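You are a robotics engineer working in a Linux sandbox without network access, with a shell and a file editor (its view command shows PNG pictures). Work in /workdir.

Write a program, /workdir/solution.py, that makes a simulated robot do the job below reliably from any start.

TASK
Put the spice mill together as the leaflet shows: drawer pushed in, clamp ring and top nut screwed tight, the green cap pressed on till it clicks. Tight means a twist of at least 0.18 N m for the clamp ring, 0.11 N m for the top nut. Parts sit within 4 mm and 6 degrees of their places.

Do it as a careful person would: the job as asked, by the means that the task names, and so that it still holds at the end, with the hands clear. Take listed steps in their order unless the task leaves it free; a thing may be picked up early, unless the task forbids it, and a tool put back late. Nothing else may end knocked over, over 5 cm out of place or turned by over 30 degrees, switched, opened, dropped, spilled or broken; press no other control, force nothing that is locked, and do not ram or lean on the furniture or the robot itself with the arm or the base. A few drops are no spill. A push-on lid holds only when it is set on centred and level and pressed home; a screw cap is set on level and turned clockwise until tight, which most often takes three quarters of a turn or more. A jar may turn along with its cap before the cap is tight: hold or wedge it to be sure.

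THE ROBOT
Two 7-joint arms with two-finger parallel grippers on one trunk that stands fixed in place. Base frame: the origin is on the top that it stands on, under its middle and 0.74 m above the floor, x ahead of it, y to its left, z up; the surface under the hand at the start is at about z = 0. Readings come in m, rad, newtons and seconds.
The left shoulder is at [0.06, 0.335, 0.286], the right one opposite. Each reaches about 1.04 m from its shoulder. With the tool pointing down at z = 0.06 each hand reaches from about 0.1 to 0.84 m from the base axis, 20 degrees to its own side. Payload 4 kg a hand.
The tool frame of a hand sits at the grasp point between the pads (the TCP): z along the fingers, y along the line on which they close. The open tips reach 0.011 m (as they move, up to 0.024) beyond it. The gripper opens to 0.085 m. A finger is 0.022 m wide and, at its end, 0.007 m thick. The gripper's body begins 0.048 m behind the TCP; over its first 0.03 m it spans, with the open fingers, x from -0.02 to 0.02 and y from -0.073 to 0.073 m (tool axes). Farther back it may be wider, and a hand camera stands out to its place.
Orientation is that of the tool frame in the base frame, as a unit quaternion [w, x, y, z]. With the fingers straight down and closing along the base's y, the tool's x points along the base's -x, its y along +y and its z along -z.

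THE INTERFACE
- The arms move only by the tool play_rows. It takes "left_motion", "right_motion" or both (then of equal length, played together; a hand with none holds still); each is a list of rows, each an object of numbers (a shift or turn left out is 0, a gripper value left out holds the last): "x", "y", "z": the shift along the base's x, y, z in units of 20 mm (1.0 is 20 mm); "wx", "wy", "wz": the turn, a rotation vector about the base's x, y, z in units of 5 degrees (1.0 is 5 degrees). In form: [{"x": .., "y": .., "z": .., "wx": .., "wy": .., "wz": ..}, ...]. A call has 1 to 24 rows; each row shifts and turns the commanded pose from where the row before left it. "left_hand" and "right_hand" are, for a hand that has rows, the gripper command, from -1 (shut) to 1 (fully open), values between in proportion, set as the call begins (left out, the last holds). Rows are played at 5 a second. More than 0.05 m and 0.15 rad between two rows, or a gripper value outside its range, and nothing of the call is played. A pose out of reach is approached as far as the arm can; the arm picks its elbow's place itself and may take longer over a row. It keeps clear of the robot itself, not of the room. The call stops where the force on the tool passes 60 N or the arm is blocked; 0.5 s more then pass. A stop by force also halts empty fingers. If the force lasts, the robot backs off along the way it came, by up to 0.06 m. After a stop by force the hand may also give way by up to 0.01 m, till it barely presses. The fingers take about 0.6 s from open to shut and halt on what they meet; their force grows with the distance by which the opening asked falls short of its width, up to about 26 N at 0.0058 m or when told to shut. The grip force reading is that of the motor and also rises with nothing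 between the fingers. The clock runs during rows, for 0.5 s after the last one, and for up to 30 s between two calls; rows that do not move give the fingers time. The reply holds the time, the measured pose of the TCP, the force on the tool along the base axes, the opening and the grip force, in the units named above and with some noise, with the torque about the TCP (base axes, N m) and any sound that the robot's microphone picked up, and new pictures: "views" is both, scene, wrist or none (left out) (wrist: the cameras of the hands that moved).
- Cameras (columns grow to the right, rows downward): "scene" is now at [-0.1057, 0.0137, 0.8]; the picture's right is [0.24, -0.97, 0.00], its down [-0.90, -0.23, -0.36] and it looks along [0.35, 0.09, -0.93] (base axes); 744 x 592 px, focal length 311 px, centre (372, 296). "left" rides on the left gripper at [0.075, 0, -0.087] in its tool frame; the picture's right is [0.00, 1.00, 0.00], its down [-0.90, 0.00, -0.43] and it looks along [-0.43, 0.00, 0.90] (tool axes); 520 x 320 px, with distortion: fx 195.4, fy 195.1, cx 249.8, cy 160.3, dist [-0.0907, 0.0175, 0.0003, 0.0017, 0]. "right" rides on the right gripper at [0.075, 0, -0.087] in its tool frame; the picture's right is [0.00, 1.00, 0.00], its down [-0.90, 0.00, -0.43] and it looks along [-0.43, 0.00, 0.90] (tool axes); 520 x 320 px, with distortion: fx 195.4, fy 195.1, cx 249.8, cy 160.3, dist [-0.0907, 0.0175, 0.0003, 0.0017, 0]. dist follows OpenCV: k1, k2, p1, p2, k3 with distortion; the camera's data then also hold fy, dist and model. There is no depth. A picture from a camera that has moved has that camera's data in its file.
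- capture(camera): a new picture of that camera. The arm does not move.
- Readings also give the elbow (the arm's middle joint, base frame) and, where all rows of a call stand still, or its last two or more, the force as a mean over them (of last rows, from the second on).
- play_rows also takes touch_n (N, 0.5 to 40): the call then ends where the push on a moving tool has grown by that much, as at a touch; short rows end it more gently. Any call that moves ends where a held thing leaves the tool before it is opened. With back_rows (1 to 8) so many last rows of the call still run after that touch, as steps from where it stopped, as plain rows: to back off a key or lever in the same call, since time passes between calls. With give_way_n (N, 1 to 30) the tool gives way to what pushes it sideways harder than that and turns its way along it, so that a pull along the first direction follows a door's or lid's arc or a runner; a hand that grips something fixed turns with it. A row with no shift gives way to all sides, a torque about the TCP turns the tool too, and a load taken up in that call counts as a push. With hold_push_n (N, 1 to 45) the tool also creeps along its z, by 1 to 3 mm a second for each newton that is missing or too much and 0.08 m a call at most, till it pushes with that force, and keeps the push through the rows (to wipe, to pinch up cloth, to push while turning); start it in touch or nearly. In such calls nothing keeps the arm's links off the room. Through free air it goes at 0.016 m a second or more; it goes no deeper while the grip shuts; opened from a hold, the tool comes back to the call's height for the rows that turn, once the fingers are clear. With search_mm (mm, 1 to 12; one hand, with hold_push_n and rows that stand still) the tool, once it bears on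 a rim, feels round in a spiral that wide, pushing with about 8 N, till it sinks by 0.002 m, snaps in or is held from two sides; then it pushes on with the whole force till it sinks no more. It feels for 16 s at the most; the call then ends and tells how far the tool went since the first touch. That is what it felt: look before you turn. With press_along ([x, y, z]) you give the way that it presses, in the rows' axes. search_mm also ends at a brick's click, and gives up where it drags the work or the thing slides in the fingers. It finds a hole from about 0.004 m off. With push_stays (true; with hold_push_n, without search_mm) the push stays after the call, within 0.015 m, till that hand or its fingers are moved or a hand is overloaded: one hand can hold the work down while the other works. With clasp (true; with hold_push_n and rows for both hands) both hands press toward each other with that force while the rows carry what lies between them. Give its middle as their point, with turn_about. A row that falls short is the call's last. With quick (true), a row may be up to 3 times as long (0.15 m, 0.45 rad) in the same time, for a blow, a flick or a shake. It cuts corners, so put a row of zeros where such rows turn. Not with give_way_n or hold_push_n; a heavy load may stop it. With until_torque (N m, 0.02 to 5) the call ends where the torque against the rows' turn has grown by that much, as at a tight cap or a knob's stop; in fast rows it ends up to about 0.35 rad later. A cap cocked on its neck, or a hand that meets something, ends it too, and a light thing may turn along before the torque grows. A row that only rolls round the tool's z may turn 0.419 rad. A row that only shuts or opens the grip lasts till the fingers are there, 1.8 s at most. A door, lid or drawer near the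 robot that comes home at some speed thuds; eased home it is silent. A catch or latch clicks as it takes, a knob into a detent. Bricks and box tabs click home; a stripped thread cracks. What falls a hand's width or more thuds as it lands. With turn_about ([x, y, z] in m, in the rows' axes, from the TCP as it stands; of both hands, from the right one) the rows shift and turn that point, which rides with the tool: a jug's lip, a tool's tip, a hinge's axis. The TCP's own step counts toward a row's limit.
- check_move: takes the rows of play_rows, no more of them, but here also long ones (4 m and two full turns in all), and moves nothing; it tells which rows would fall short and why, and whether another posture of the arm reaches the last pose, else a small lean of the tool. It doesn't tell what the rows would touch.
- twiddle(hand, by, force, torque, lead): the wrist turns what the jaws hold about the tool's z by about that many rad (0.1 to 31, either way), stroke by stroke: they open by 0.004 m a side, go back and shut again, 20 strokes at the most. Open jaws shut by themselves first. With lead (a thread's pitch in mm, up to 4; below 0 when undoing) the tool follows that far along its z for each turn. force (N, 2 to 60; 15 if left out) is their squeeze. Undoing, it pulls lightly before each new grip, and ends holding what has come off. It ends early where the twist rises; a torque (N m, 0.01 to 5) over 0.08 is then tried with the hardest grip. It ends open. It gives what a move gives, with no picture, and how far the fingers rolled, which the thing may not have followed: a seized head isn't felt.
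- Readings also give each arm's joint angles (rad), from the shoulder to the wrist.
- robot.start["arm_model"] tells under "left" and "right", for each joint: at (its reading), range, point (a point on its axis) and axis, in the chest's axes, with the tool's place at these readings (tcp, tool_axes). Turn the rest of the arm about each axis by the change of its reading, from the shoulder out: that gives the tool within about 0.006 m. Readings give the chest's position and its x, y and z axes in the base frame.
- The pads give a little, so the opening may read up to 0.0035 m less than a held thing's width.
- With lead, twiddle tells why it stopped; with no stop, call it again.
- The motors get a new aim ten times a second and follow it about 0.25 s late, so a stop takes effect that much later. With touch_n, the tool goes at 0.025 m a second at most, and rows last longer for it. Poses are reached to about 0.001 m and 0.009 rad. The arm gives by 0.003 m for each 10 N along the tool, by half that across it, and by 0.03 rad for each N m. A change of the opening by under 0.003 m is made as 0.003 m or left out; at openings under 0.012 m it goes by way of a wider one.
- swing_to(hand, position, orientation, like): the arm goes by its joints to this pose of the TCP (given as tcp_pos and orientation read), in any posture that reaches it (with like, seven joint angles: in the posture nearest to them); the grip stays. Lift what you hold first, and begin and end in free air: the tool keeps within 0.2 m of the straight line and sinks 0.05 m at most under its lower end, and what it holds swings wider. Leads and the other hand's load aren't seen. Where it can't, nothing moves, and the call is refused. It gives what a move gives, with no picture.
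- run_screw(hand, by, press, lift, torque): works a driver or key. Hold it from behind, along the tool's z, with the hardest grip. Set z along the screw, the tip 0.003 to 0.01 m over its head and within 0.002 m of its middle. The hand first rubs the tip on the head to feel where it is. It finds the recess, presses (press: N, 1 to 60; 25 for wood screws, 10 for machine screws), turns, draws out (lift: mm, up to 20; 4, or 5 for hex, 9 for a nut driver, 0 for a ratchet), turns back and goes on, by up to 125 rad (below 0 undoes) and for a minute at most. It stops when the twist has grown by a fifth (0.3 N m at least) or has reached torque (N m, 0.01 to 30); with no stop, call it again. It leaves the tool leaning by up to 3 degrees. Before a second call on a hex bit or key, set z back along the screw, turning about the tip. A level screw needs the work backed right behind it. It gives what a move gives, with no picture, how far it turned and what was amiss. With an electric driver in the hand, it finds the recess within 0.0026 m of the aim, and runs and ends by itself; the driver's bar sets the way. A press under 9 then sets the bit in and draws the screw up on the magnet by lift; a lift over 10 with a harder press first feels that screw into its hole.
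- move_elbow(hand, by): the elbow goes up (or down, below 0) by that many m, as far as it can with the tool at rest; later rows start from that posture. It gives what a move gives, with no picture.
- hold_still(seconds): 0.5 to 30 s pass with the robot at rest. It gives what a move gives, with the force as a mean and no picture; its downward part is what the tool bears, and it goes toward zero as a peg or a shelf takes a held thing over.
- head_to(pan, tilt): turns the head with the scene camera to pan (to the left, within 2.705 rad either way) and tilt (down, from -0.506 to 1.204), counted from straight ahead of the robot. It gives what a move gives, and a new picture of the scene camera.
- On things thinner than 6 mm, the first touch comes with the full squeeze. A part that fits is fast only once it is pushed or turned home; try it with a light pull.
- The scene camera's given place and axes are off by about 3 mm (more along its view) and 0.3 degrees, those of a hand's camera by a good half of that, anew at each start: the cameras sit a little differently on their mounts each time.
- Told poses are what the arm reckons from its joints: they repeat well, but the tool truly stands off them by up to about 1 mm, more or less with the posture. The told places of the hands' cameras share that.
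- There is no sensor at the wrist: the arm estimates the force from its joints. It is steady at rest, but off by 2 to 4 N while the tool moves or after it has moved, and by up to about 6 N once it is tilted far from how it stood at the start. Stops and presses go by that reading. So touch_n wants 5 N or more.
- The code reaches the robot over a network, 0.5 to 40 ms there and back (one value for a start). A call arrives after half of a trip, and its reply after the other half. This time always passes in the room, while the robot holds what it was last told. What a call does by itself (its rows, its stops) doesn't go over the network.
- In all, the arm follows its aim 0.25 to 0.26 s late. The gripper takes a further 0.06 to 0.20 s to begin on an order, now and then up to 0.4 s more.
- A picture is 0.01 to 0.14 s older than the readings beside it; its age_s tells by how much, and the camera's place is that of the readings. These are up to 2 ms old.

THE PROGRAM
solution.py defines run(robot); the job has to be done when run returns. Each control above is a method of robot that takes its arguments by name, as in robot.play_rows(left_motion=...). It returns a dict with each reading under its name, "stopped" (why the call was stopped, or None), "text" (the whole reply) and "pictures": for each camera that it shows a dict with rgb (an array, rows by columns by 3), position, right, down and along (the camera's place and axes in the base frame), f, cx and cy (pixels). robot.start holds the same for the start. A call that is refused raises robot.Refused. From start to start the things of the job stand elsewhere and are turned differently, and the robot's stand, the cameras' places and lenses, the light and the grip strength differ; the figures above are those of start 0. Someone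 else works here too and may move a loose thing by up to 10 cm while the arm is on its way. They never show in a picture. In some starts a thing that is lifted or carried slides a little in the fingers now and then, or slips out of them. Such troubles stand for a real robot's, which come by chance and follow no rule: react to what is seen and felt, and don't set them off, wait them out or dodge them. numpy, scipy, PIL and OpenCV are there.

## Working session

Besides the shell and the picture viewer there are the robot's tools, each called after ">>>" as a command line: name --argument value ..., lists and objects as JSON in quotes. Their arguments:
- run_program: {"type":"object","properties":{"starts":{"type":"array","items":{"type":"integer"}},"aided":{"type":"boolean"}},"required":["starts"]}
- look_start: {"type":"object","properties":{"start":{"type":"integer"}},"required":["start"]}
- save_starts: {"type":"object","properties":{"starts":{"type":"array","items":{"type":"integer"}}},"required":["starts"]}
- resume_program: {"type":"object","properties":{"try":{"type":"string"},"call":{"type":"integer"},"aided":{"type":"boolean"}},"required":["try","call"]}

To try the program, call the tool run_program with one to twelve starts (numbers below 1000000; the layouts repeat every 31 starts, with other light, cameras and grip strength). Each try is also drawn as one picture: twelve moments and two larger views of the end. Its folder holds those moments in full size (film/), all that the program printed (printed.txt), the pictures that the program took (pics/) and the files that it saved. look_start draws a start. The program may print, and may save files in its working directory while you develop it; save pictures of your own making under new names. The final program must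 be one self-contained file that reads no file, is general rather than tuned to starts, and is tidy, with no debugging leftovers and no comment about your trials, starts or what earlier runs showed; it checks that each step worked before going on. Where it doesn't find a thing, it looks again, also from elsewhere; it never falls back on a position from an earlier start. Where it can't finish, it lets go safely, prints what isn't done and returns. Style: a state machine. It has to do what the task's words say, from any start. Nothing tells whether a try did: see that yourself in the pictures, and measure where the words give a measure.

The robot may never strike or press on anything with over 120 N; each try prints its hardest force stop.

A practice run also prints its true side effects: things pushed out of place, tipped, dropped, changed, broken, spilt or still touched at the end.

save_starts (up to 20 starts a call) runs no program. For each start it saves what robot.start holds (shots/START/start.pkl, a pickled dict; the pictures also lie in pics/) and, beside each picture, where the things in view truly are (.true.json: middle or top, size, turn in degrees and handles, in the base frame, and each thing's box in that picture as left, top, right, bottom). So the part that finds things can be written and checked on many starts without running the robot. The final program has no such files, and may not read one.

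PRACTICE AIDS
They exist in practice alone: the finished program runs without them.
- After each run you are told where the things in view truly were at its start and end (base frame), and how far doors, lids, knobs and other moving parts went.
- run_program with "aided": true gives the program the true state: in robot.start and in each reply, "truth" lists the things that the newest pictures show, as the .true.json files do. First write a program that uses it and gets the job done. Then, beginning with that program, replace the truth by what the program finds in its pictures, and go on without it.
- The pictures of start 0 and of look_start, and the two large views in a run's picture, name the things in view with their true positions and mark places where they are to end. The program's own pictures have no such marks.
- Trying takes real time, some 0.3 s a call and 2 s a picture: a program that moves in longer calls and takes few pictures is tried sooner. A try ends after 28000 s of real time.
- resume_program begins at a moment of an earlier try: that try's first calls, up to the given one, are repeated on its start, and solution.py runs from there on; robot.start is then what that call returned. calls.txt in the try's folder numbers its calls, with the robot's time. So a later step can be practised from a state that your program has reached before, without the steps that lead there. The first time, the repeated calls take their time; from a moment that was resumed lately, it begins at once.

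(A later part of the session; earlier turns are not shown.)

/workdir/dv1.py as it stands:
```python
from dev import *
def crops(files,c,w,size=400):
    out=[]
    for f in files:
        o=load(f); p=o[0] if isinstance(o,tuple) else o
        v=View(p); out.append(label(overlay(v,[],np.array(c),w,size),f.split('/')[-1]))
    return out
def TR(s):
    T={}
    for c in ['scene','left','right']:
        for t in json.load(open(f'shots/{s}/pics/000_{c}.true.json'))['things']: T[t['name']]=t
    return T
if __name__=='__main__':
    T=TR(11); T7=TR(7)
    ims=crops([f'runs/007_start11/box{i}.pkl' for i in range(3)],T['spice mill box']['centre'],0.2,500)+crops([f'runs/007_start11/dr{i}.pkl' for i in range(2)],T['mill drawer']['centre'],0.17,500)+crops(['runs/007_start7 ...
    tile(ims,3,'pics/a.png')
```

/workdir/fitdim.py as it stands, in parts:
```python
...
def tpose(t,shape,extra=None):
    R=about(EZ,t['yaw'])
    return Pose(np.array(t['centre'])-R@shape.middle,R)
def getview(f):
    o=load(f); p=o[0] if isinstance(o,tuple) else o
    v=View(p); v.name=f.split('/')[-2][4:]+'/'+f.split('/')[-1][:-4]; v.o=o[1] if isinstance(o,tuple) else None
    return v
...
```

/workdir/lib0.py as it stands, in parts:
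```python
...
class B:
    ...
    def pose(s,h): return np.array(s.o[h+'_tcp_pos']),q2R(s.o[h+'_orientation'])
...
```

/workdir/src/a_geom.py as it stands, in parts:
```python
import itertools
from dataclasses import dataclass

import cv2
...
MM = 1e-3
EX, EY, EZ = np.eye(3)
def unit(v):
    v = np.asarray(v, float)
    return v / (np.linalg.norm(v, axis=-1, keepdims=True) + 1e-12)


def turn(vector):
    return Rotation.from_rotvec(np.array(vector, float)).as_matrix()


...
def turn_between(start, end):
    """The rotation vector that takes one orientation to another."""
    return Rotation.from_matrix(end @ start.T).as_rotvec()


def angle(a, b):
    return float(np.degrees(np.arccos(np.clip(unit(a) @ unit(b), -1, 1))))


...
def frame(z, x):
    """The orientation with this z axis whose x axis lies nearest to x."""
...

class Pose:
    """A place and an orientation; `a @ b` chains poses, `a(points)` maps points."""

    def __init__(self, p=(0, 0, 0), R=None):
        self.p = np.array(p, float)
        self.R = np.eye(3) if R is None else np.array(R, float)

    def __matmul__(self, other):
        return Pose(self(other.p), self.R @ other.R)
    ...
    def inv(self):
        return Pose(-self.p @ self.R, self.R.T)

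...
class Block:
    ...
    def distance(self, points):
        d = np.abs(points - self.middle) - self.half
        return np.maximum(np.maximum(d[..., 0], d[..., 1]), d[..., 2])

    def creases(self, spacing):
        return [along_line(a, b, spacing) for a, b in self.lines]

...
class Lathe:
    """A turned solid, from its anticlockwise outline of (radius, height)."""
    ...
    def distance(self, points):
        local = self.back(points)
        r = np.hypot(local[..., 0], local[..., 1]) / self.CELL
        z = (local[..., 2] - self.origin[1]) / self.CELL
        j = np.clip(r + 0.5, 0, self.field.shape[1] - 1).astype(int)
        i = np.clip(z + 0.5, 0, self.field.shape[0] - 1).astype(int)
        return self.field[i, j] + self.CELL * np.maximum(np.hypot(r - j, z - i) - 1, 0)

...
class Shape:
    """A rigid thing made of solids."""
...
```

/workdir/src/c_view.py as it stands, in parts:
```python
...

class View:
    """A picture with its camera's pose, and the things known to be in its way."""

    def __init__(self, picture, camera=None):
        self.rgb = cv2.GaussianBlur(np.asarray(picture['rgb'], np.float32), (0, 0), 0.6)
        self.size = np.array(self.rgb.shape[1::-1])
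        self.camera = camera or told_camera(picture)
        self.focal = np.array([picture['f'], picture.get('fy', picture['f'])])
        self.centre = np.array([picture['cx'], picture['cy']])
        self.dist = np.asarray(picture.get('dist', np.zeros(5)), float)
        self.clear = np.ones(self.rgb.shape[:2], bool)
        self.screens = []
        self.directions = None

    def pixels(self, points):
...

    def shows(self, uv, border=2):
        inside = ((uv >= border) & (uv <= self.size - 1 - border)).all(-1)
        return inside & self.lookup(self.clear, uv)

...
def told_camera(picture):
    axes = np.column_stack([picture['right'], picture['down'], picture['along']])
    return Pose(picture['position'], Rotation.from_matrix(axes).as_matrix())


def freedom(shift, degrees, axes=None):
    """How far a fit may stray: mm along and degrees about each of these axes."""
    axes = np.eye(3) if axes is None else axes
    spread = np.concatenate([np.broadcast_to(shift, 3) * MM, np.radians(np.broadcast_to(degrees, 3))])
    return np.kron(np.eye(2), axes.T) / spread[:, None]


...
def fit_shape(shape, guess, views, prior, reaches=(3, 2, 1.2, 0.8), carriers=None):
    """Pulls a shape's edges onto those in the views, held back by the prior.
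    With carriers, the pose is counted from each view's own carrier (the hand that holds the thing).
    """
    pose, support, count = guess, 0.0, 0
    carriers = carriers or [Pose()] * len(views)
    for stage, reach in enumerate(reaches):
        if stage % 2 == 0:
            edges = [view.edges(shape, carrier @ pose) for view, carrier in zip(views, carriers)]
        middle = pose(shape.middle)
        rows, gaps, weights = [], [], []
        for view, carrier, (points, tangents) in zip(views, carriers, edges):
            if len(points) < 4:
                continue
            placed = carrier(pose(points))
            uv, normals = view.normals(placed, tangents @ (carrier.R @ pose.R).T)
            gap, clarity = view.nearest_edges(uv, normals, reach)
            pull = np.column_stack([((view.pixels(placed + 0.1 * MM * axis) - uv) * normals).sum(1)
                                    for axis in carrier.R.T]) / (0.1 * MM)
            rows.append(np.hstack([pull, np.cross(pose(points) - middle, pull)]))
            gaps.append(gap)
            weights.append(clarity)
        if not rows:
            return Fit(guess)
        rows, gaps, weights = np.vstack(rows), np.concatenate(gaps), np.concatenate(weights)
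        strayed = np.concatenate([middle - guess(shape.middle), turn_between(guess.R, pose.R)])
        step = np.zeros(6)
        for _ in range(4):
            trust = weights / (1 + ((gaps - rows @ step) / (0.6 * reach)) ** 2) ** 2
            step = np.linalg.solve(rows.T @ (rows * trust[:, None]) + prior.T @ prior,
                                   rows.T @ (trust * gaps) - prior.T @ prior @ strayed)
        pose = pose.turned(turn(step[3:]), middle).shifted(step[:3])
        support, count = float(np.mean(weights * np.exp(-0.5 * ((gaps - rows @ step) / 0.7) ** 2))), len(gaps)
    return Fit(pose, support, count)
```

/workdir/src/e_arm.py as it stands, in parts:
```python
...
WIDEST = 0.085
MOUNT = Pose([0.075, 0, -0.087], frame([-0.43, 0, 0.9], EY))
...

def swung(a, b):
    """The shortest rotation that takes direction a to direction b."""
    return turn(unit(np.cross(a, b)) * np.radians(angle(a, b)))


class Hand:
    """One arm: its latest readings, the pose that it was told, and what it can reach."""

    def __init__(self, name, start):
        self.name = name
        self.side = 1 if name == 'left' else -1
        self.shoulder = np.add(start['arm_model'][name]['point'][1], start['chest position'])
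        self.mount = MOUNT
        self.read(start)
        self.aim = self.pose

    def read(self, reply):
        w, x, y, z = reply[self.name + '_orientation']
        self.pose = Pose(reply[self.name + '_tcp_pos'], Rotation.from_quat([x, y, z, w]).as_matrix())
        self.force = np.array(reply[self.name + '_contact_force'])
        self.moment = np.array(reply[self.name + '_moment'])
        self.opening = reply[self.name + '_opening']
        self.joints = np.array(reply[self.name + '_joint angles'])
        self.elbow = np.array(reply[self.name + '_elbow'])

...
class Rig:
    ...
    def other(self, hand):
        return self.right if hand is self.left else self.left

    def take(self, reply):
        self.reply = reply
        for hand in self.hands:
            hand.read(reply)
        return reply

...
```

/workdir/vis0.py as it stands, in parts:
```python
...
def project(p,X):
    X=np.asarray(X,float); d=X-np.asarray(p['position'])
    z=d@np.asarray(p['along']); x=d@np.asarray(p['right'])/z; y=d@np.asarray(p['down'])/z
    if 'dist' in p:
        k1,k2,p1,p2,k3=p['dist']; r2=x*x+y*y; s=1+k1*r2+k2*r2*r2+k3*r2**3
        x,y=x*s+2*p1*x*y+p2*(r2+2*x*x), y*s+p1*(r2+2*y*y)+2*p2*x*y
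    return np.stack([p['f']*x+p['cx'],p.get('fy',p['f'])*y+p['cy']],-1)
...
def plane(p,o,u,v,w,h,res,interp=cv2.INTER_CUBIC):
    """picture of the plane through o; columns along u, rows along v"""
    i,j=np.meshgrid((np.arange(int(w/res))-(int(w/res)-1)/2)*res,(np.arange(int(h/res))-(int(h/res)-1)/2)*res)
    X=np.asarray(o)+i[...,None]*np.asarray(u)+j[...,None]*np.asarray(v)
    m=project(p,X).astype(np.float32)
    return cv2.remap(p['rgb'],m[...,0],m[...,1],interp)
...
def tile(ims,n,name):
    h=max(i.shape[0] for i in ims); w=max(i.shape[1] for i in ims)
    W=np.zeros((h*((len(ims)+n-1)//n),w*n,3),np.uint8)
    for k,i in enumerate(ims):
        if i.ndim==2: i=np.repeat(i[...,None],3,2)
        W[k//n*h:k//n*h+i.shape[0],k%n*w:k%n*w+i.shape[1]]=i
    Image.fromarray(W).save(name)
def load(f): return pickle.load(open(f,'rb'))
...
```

View /workdir/pics/a.png

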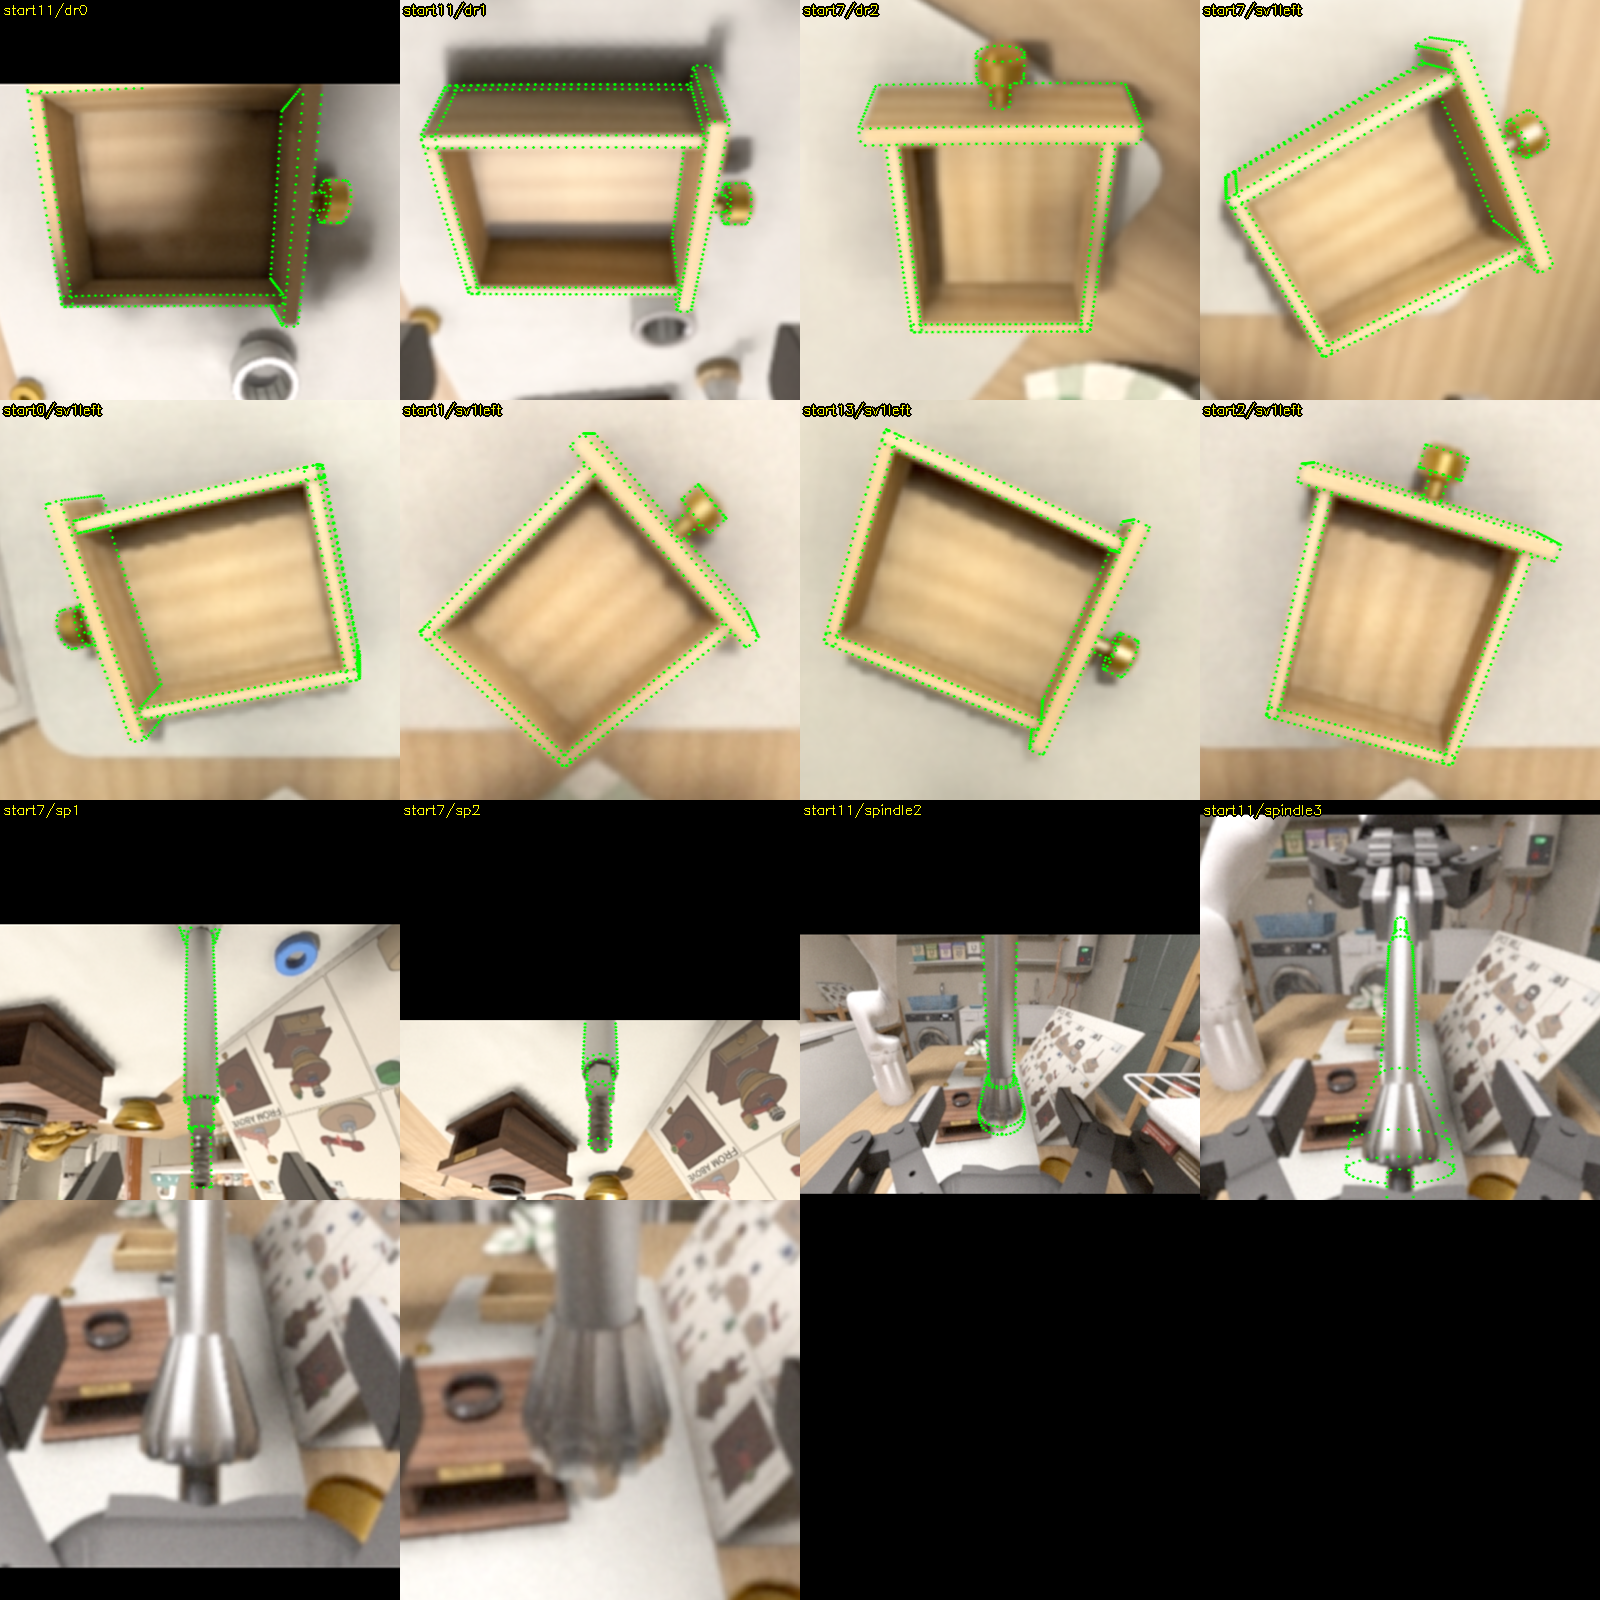

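```bash
cd /workdir && cat > src/b_parts.py <<'E'


# ----------------------------------------------------------------------------
# The mill's parts, each with its origin under its axis
# ----------------------------------------------------------------------------


def ring(bore, radius, height):
    return Shape(Lathe([(bore, 0), (radius, 0), (radius, height), (bore, height)]))


BOX = Shape(Block((-64, 64), (-64, 64), (0, 8)), Block((-60, 60), (-60, 60), (52, 66)),
            Block((-54, -43.5), (-54, 54), (8, 52)), Block((43.5, 54), (-54, 54), (8, 52)),
            Block((-54, 54), (44, 54), (8, 52)),
            Lathe([(18.8, 66), (22.5, 66), (22.5, 82), (18.8, 82)]))
DRAWER = Shape(Block((-49, 49), (-40, -33.6), (0, 40)), Block((-36.5, 36.5), (-33.6, 55.7), (0, 4)),
               Block((-41.2, -36.5), (-33.6, 60.5), (0, 36)), Block((36.5, 41.2), (-33.6, 60.5), (0, 36)),
               Block((-41.2, 41.2), (55.7, 60.5), (0, 36)),
               Lathe([(0, 0), (3.5, 0), (3.5, 10.5), (8.4, 10.5), (8.4, 19.5), (0, 19.5)], (0, -40, 21), -EY))
BURR = ring(14.4, 18, 22)
CLAMP = Shape(Lathe([(23, 0), (27, 0), (27, 16), (15, 16), (15, 13), (23, 13)]))
SPINDLE = Shape(Lathe([(0, 0), (2.8, 0), (2.8, 10), (11.5, 10), (11.5, 14), (7, 32), (5.5, 32), (5.5, 104.5),
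                       (3.9, 104.5), (3.9, 113.5), (2.9, 113.5), (2.9, 131), (0, 131)]))
HOPPER = Shape(Lathe([(28, 0), (30.6, 0), (30.6, 6.5), (47, 37.5), (47, 46), (44.2, 46), (44.2, 37),
                      (15.3, 7.7), (15.3, 6), (28, 6)]))
LID = Shape(Lathe([(5.9, 0), (43, 0), (43, 4.5), (48, 4.5), (48, 10), (14, 10), (14, 24), (5.9, 24)]))
WASHER = ring(6.1, 12, 8)
CRANK = Shape(Lathe([(3.8, 0), (11.5, 0), (11.5, 11), (3.8, 11)]), Block((8, 55), (-7.1, 7.1), (0, 5.5)),
              Lathe([(0, 0), (10.5, 0), (10.5, 10), (3.2, 10), (3.2, 46), (0, 46)], (61.5, 0, 0)))
COLLAR = ring(3.5, 10, 8)
NUT = Shape(Lathe([(3, 0), (14, 0), (14, 12.5), (10, 17), (0, 17), (0, 12), (3, 12)]))
KNOB = ring(4, 13, 26)
CAP = Shape(Lathe([(3.2, 0), (8, 0), (8, 11), (6, 13), (0, 13), (0, 9), (3.2, 9)]))
E
cat > t.py <<'E'
from fitdim import *
for s in (5,7):
  t=tpose(TR(s)['spice mill box'],BOX); t.p[2]=0.012
  for h in ('left','right'):
   for mode in 'AB':
    A=[];b=[];offs=[]
    for i in range(7):
        v=getview(f'runs/008_start{s}/cal{i}{h}.pkl')
        tcp=Pose(v.o[h+'_tcp_pos'],q2R(v.o[h+'_orientation']))
        rel=tcp.inv@v.camera; offs.append(np.r_[(v.camera.p-(tcp@MOUNT).p)*1e3,np.degrees(turn_between(MOUNT.R,rel.R))])
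        if mode=='A': v.camera=tcp@Pose(MOUNT.p,frame([-np.sin(np.radians(25.5)),0,np.cos(np.radians(25.5))],EY))
        f=fit_shape(BOX,t,[v],freedom(10,[.2,.2,5]))
        A.append(np.hstack([np.eye(3)[:,:2],-tcp.R])); b.append((f.pose([0,0,.066])-t([0,0,.066]))*1e3)
    A=np.vstack(A);b=np.concatenate(b); x=np.linalg.lstsq(A,b,rcond=None)[0]
    print(s,h,mode,x,'res',(b-A@x).reshape(-1,3).std(0),np.abs(b-A@x).max().round(2))
   print(np.array(offs)[[0,1,2,3]])
E
python3 t.py
```

```text
5 left A [ 0.65 -0.42  0.91  2.26 -0.72] res [0.12 0.19 0.21] 0.39
5 left B [0.38 0.46 0.69 2.28 0.07] res [0.15 0.09 0.17] 0.27
[[-0.18  1.16  0.76 -0.03 -0.04 -0.06]
 [-0.29  0.95  0.8   0.08  0.09 -0.05]
 [-0.04  0.9   1.   -0.01  0.08 -0.14]
 [-0.36  0.81  1.17  0.02  0.14 -0.09]]
5 right A [-0.23 -0.08  1.35  0.7  -2.8 ] res [0.09 0.17 0.11] 0.29
5 right B [-0.65  0.82  1.19  0.49 -3.4 ] res [0.13 0.15 0.2 ] 0.45
[[-0.39  1.28 -0.74  0.07  0.07 -0.08]
 [-0.4   1.05 -0.92  0.05  0.02 -0.09]
 [-0.23  1.05 -0.73 -0.11  0.04 -0.06]
 [-0.48  0.76 -0.63 -0.    0.03 -0.05]]
7 left A [ 0.36 -0.02  1.75 -0.79 -2.06] res [0.13 0.1  0.17] 0.29
7 left B [-0.74 -0.13  1.72 -0.92 -1.45] res [0.16 0.2  0.27] 0.52
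[[-0.89 -0.36  0.68  0.02  0.06  0.1 ]
 [-0.63 -0.18  0.76 -0.1  -0.03 -0.03]
 [-0.81 -0.44  0.38 -0.05  0.   -0.04]
 [-1.02  0.09  0.7  -0.01  0.04 -0.  ]]
7 right A [ 0.14 -0.22 -0.79 -0.48  1.24] res [0.25 0.18 0.16] 0.34
7 right B [-0.84 -0.31 -0.75 -0.59  0.83] res [0.23 0.09 0.14] 0.34
[[-0.48  0.08 -0.25  0.02  0.14  0.05]
 [-0.28  0.1  -0.52  0.13  0.04  0.02]
 [-0.72 -0.08 -0.5   0.   -0.02  0.  ]
 [-0.93 -0.24 -0.52 -0.08  0.02  0.01]]
```

```bash
cd /workdir && cat > t.py <<'E'
from fitdim import *
ims=[]
def tip_reach(opening): return np.sqrt(0.05715 ** 2 - (opening / 2 - 0.0055) ** 2) - 0.0326
from vis0 import plane
for f,h in (('006_start13/nut2','right'),('006_start11/burr2','left'),('006_start11/clamp2','left'),('006_start13/lid2','right')):
    p,o=load(f'runs/{f}.pkl'); tcp=Pose(o[h+'_tcp_pos'],q2R(o[h+'_orientation'])); w=o[h+'_opening']
    print(f,w,tip_reach(w),tcp.inv(np.array(p['position']))*1e3)
    sx=np.sign(tcp.inv(np.array(p['position']))[0])
    im=plane(p,tcp([sx*0.012,0,-0.03]),tcp.R[:,1],tcp.R[:,2],0.16,0.14,0.00025); im=(255*(im/255)**0.6).astype(np.uint8).copy()
    for y in range(-80,81,10): cv2.line(im,(320+y*4,0),(320+y*4,8 if y else 560),(255,0,0),1)
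    for z in range(-100,41,10): cv2.line(im,(0,400+z*4),(640 if z%20==0 else 8,400+z*4),(255,0,0),1); cv2.putText(im,str(z),(10,398+z*4),0,.4,(255,255,0))
    ims.append(im)
tile(ims,2,'pics/a.png')
E
python3 t.py
```

```text
006_start13/nut2 0.028 0.023914356583084273 [61.32 -0.57 14.95]
006_start11/burr2 0.0348 0.02329733893487239 [61.93  0.29 10.42]
006_start11/clamp2 0.0 0.024284729936952326 [71.94  0.02 19.29]
006_start13/lid2 0.0 0.024284729936952326 [ 71.59   5.   148.5 ]
```

View /workdir/pics/a.png

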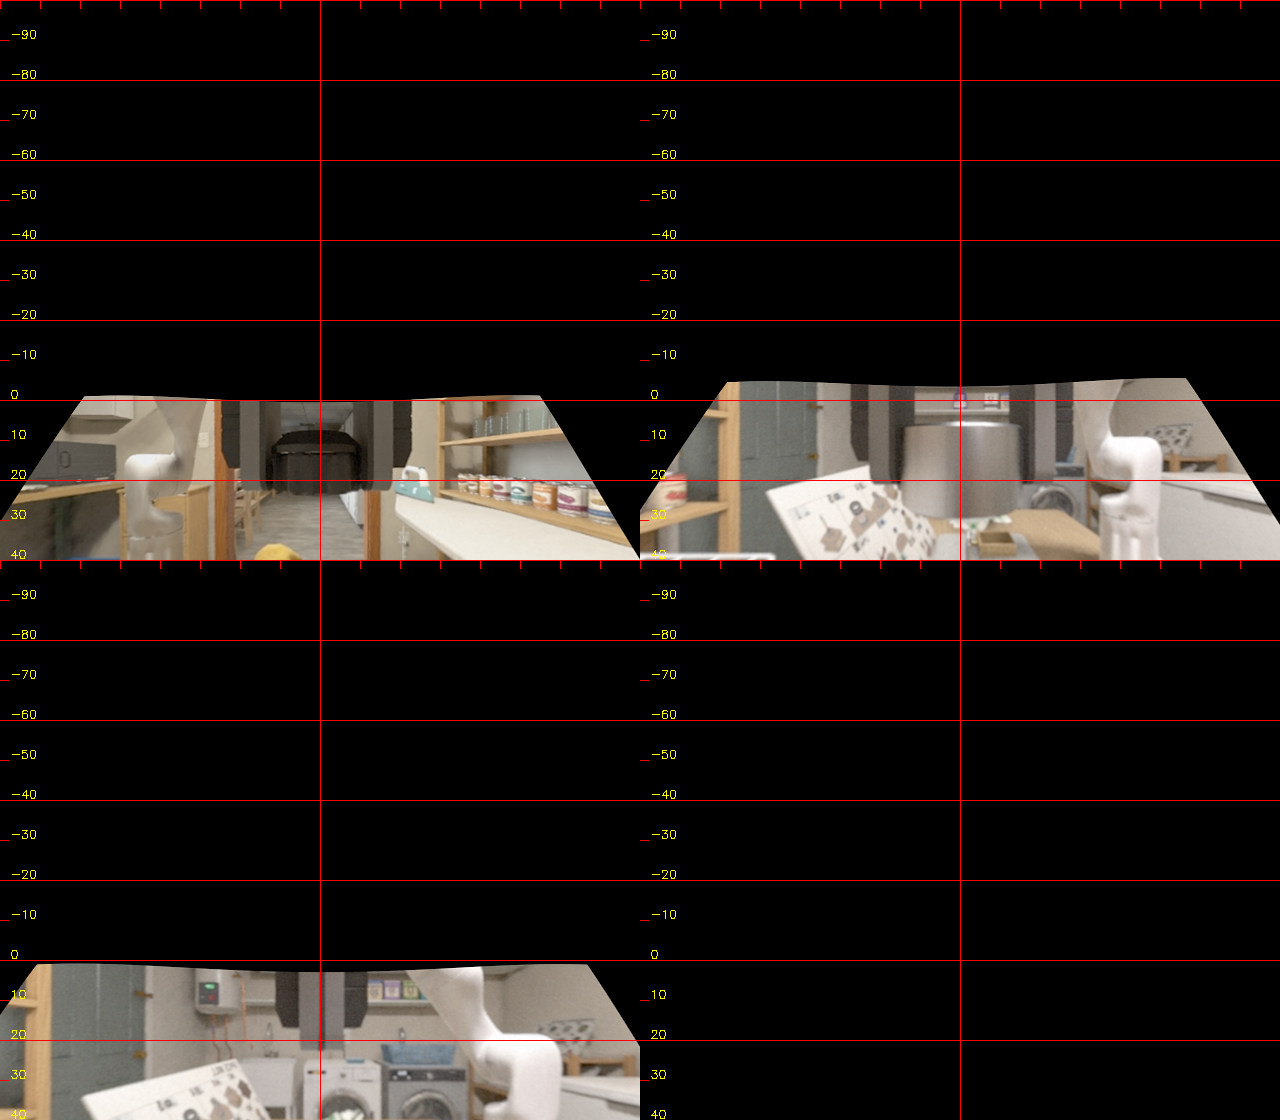

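```bash
cd /workdir && python3 - <<'E'
s=open('src/a_geom.py').read()
s=s.replace('''import itertools
from dataclasses import dataclass
''','''import functools
import itertools
from dataclasses import dataclass
from enum import Enum, auto
''')
s=s.replace('''class Pose:''','''def swung(a, b):
    """The shortest rotation that takes direction a to direction b."""
    return turn(unit(np.cross(a, b)) * np.radians(angle(a, b)))


def level(v):
    return np.asarray(v) * [1, 1, 0]


def length(v):
    return float(np.linalg.norm(v))


class Pose:''')
s=s.replace('''    def creases(self, spacing):
        if spacing not in self.crease_cache:''','''    def gap(self, points, most):
        """The least distance to these points, as far as it is under `most`."""
        near = points[((points > self.low - most) & (points < self.high + most)).all(1)]
        return min(most, self.distance(near).min()) if len(near) else most

    def creases(self, spacing):
        if spacing not in self.crease_cache:''')
s+='''

def gap_between(shape, pose, other, other_pose, most):
    relation = other_pose.inv @ pose
    middle = relation(shape.middle)
    if length(middle - np.clip(middle, other.low, other.high)) > shape.radius + most:
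        return most
    return min(other.gap(relation(shape.points), most), shape.gap(relation.inv(other.points), most))
'''
open('src/a_geom.py','w').write(s)
s=open('src/e_arm.py').read()
i=s.index('def swung'); j=s.index('class Hand')
s=s[:i]+'''@functools.lru_cache(maxsize=None)
def gripper_shape(millimetres):
    half, tip = millimetres / 2, tip_reach(millimetres * MM) / MM
    blocks = [Block((-20, 20), (-38, 38), (-90, -60)), Block((-42, 42), (-42, 42), (-330, -92)),
              Block((42, 92), (-16, 16), (-112, -73))]
    for side in (1, -1):
        blocks += [Block((-11, 11), (side * half, side * (half + 7)), (tip - 37.5, tip)),
                   Block((-9, 9), (side * (half + 7), side * (half + 14)), (tip - 38, tip - 5)),
                   Block((-20, 20), (side * (half / 2 + 5), side * (half + 31)), (-50, tip - 38)),
                   Block((-20, 20), (side * 8, side * max(half + 31, 62)), (-92, -50))]
    return Shape(*blocks)


def gripper(opening):
    """The hand with its wrist and camera, in the tool's frame."""
    return gripper_shape(int(round(min(opening, WIDEST) / MM)))


'''+s[j:]
s=s.replace('''        self.mount = MOUNT
''','''        self.mount = MOUNT
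        self.load = None
''')
s+='''
    def look(self, hand):
        """A picture from the hand's camera, with the hand's own fingers masked."""
        picture = self.take(self.robot.play_rows(**{hand.name + '_motion': [{}]}, views='wrist'))['pictures'][hand.name]
        tool = Pose(hand.pose.p, told_camera(picture).R @ MOUNT.R.T)
        view = View(picture, tool @ hand.mount)
        view.tool = tool
        view.mask([tool(block.corners) for block in gripper(hand.opening).solids if block.span[2, 1] > -0.065])
        return view
'''
open('src/e_arm.py','w').write(s)
s=open('src/c_view.py').read()
s=s.replace('''        self.screens = []
''','''        self.screens = []
        self.tool = None
''')
s=s.replace('''    def shows(self, uv, border=2):''','''    def mask(self, bodies):
        """Leaves out what these convex bodies, each given by its corners, cover."""
        covered = np.zeros(self.clear.shape, np.uint8)
        for corners in bodies:
            cv2.fillConvexPoly(covered, cv2.convexHull(np.round(self.pixels(corners)).astype(np.int32)), 1)
        self.clear &= cv2.dilate(covered, np.ones((3, 3), np.uint8)) == 0

    def shows(self, uv, border=2):''')
s=s.replace('''            weights.append(clarity)
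''','''            weights.append(clarity)
            shares.append(np.full(len(gap), min(1, INDEPENDENT_EDGES / len(gap))))
''').replace("rows, gaps, weights = [], [], []","rows, gaps, weights, shares = [], [], [], []").replace("trust = weights / (1","trust = np.concatenate(shares) * weights / (1")
s=s.replace('''class View:''','''INDEPENDENT_EDGES = 60


class View:''').replace("# ----------------------------------------------------------------------------\n\n\nINDEP","# ----------------------------------------------------------------------------\n\nINDEP")
open('src/c_view.py','w').write(s)
E
cat > t.py <<'E'
from fitdim import *
ims=[]
for f,h in [(f'008_start7/cal{i}left','left') for i in (0,2,3,4,5)]+[('006_start13/nut1','right'),('006_start11/burr1','left'),('006_start11/spindle1','left'),('006_start13/crank1','right')]:
    v=getview(f'runs/{f}.pkl'); o=v.o; tool=Pose(o[h+'_tcp_pos'],q2R(o[h+'_orientation'])); v.camera=tool@MOUNT
    v.mask([tool(b.corners) for b in gripper(o[h+'_opening']).solids if b.span[2,1]>-0.065])
    im=(255*(v.rgb/255)**.6).astype(np.uint8).copy()
    cv2.drawContours(im,cv2.findContours((~v.clear).astype(np.uint8),cv2.RETR_LIST,cv2.CHAIN_APPROX_NONE)[0],-1,(0,255,0),1); ims.append(im)
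tile(ims,3,'pics/a.png')
E
python3 t.py
```

```text
(no output)
```

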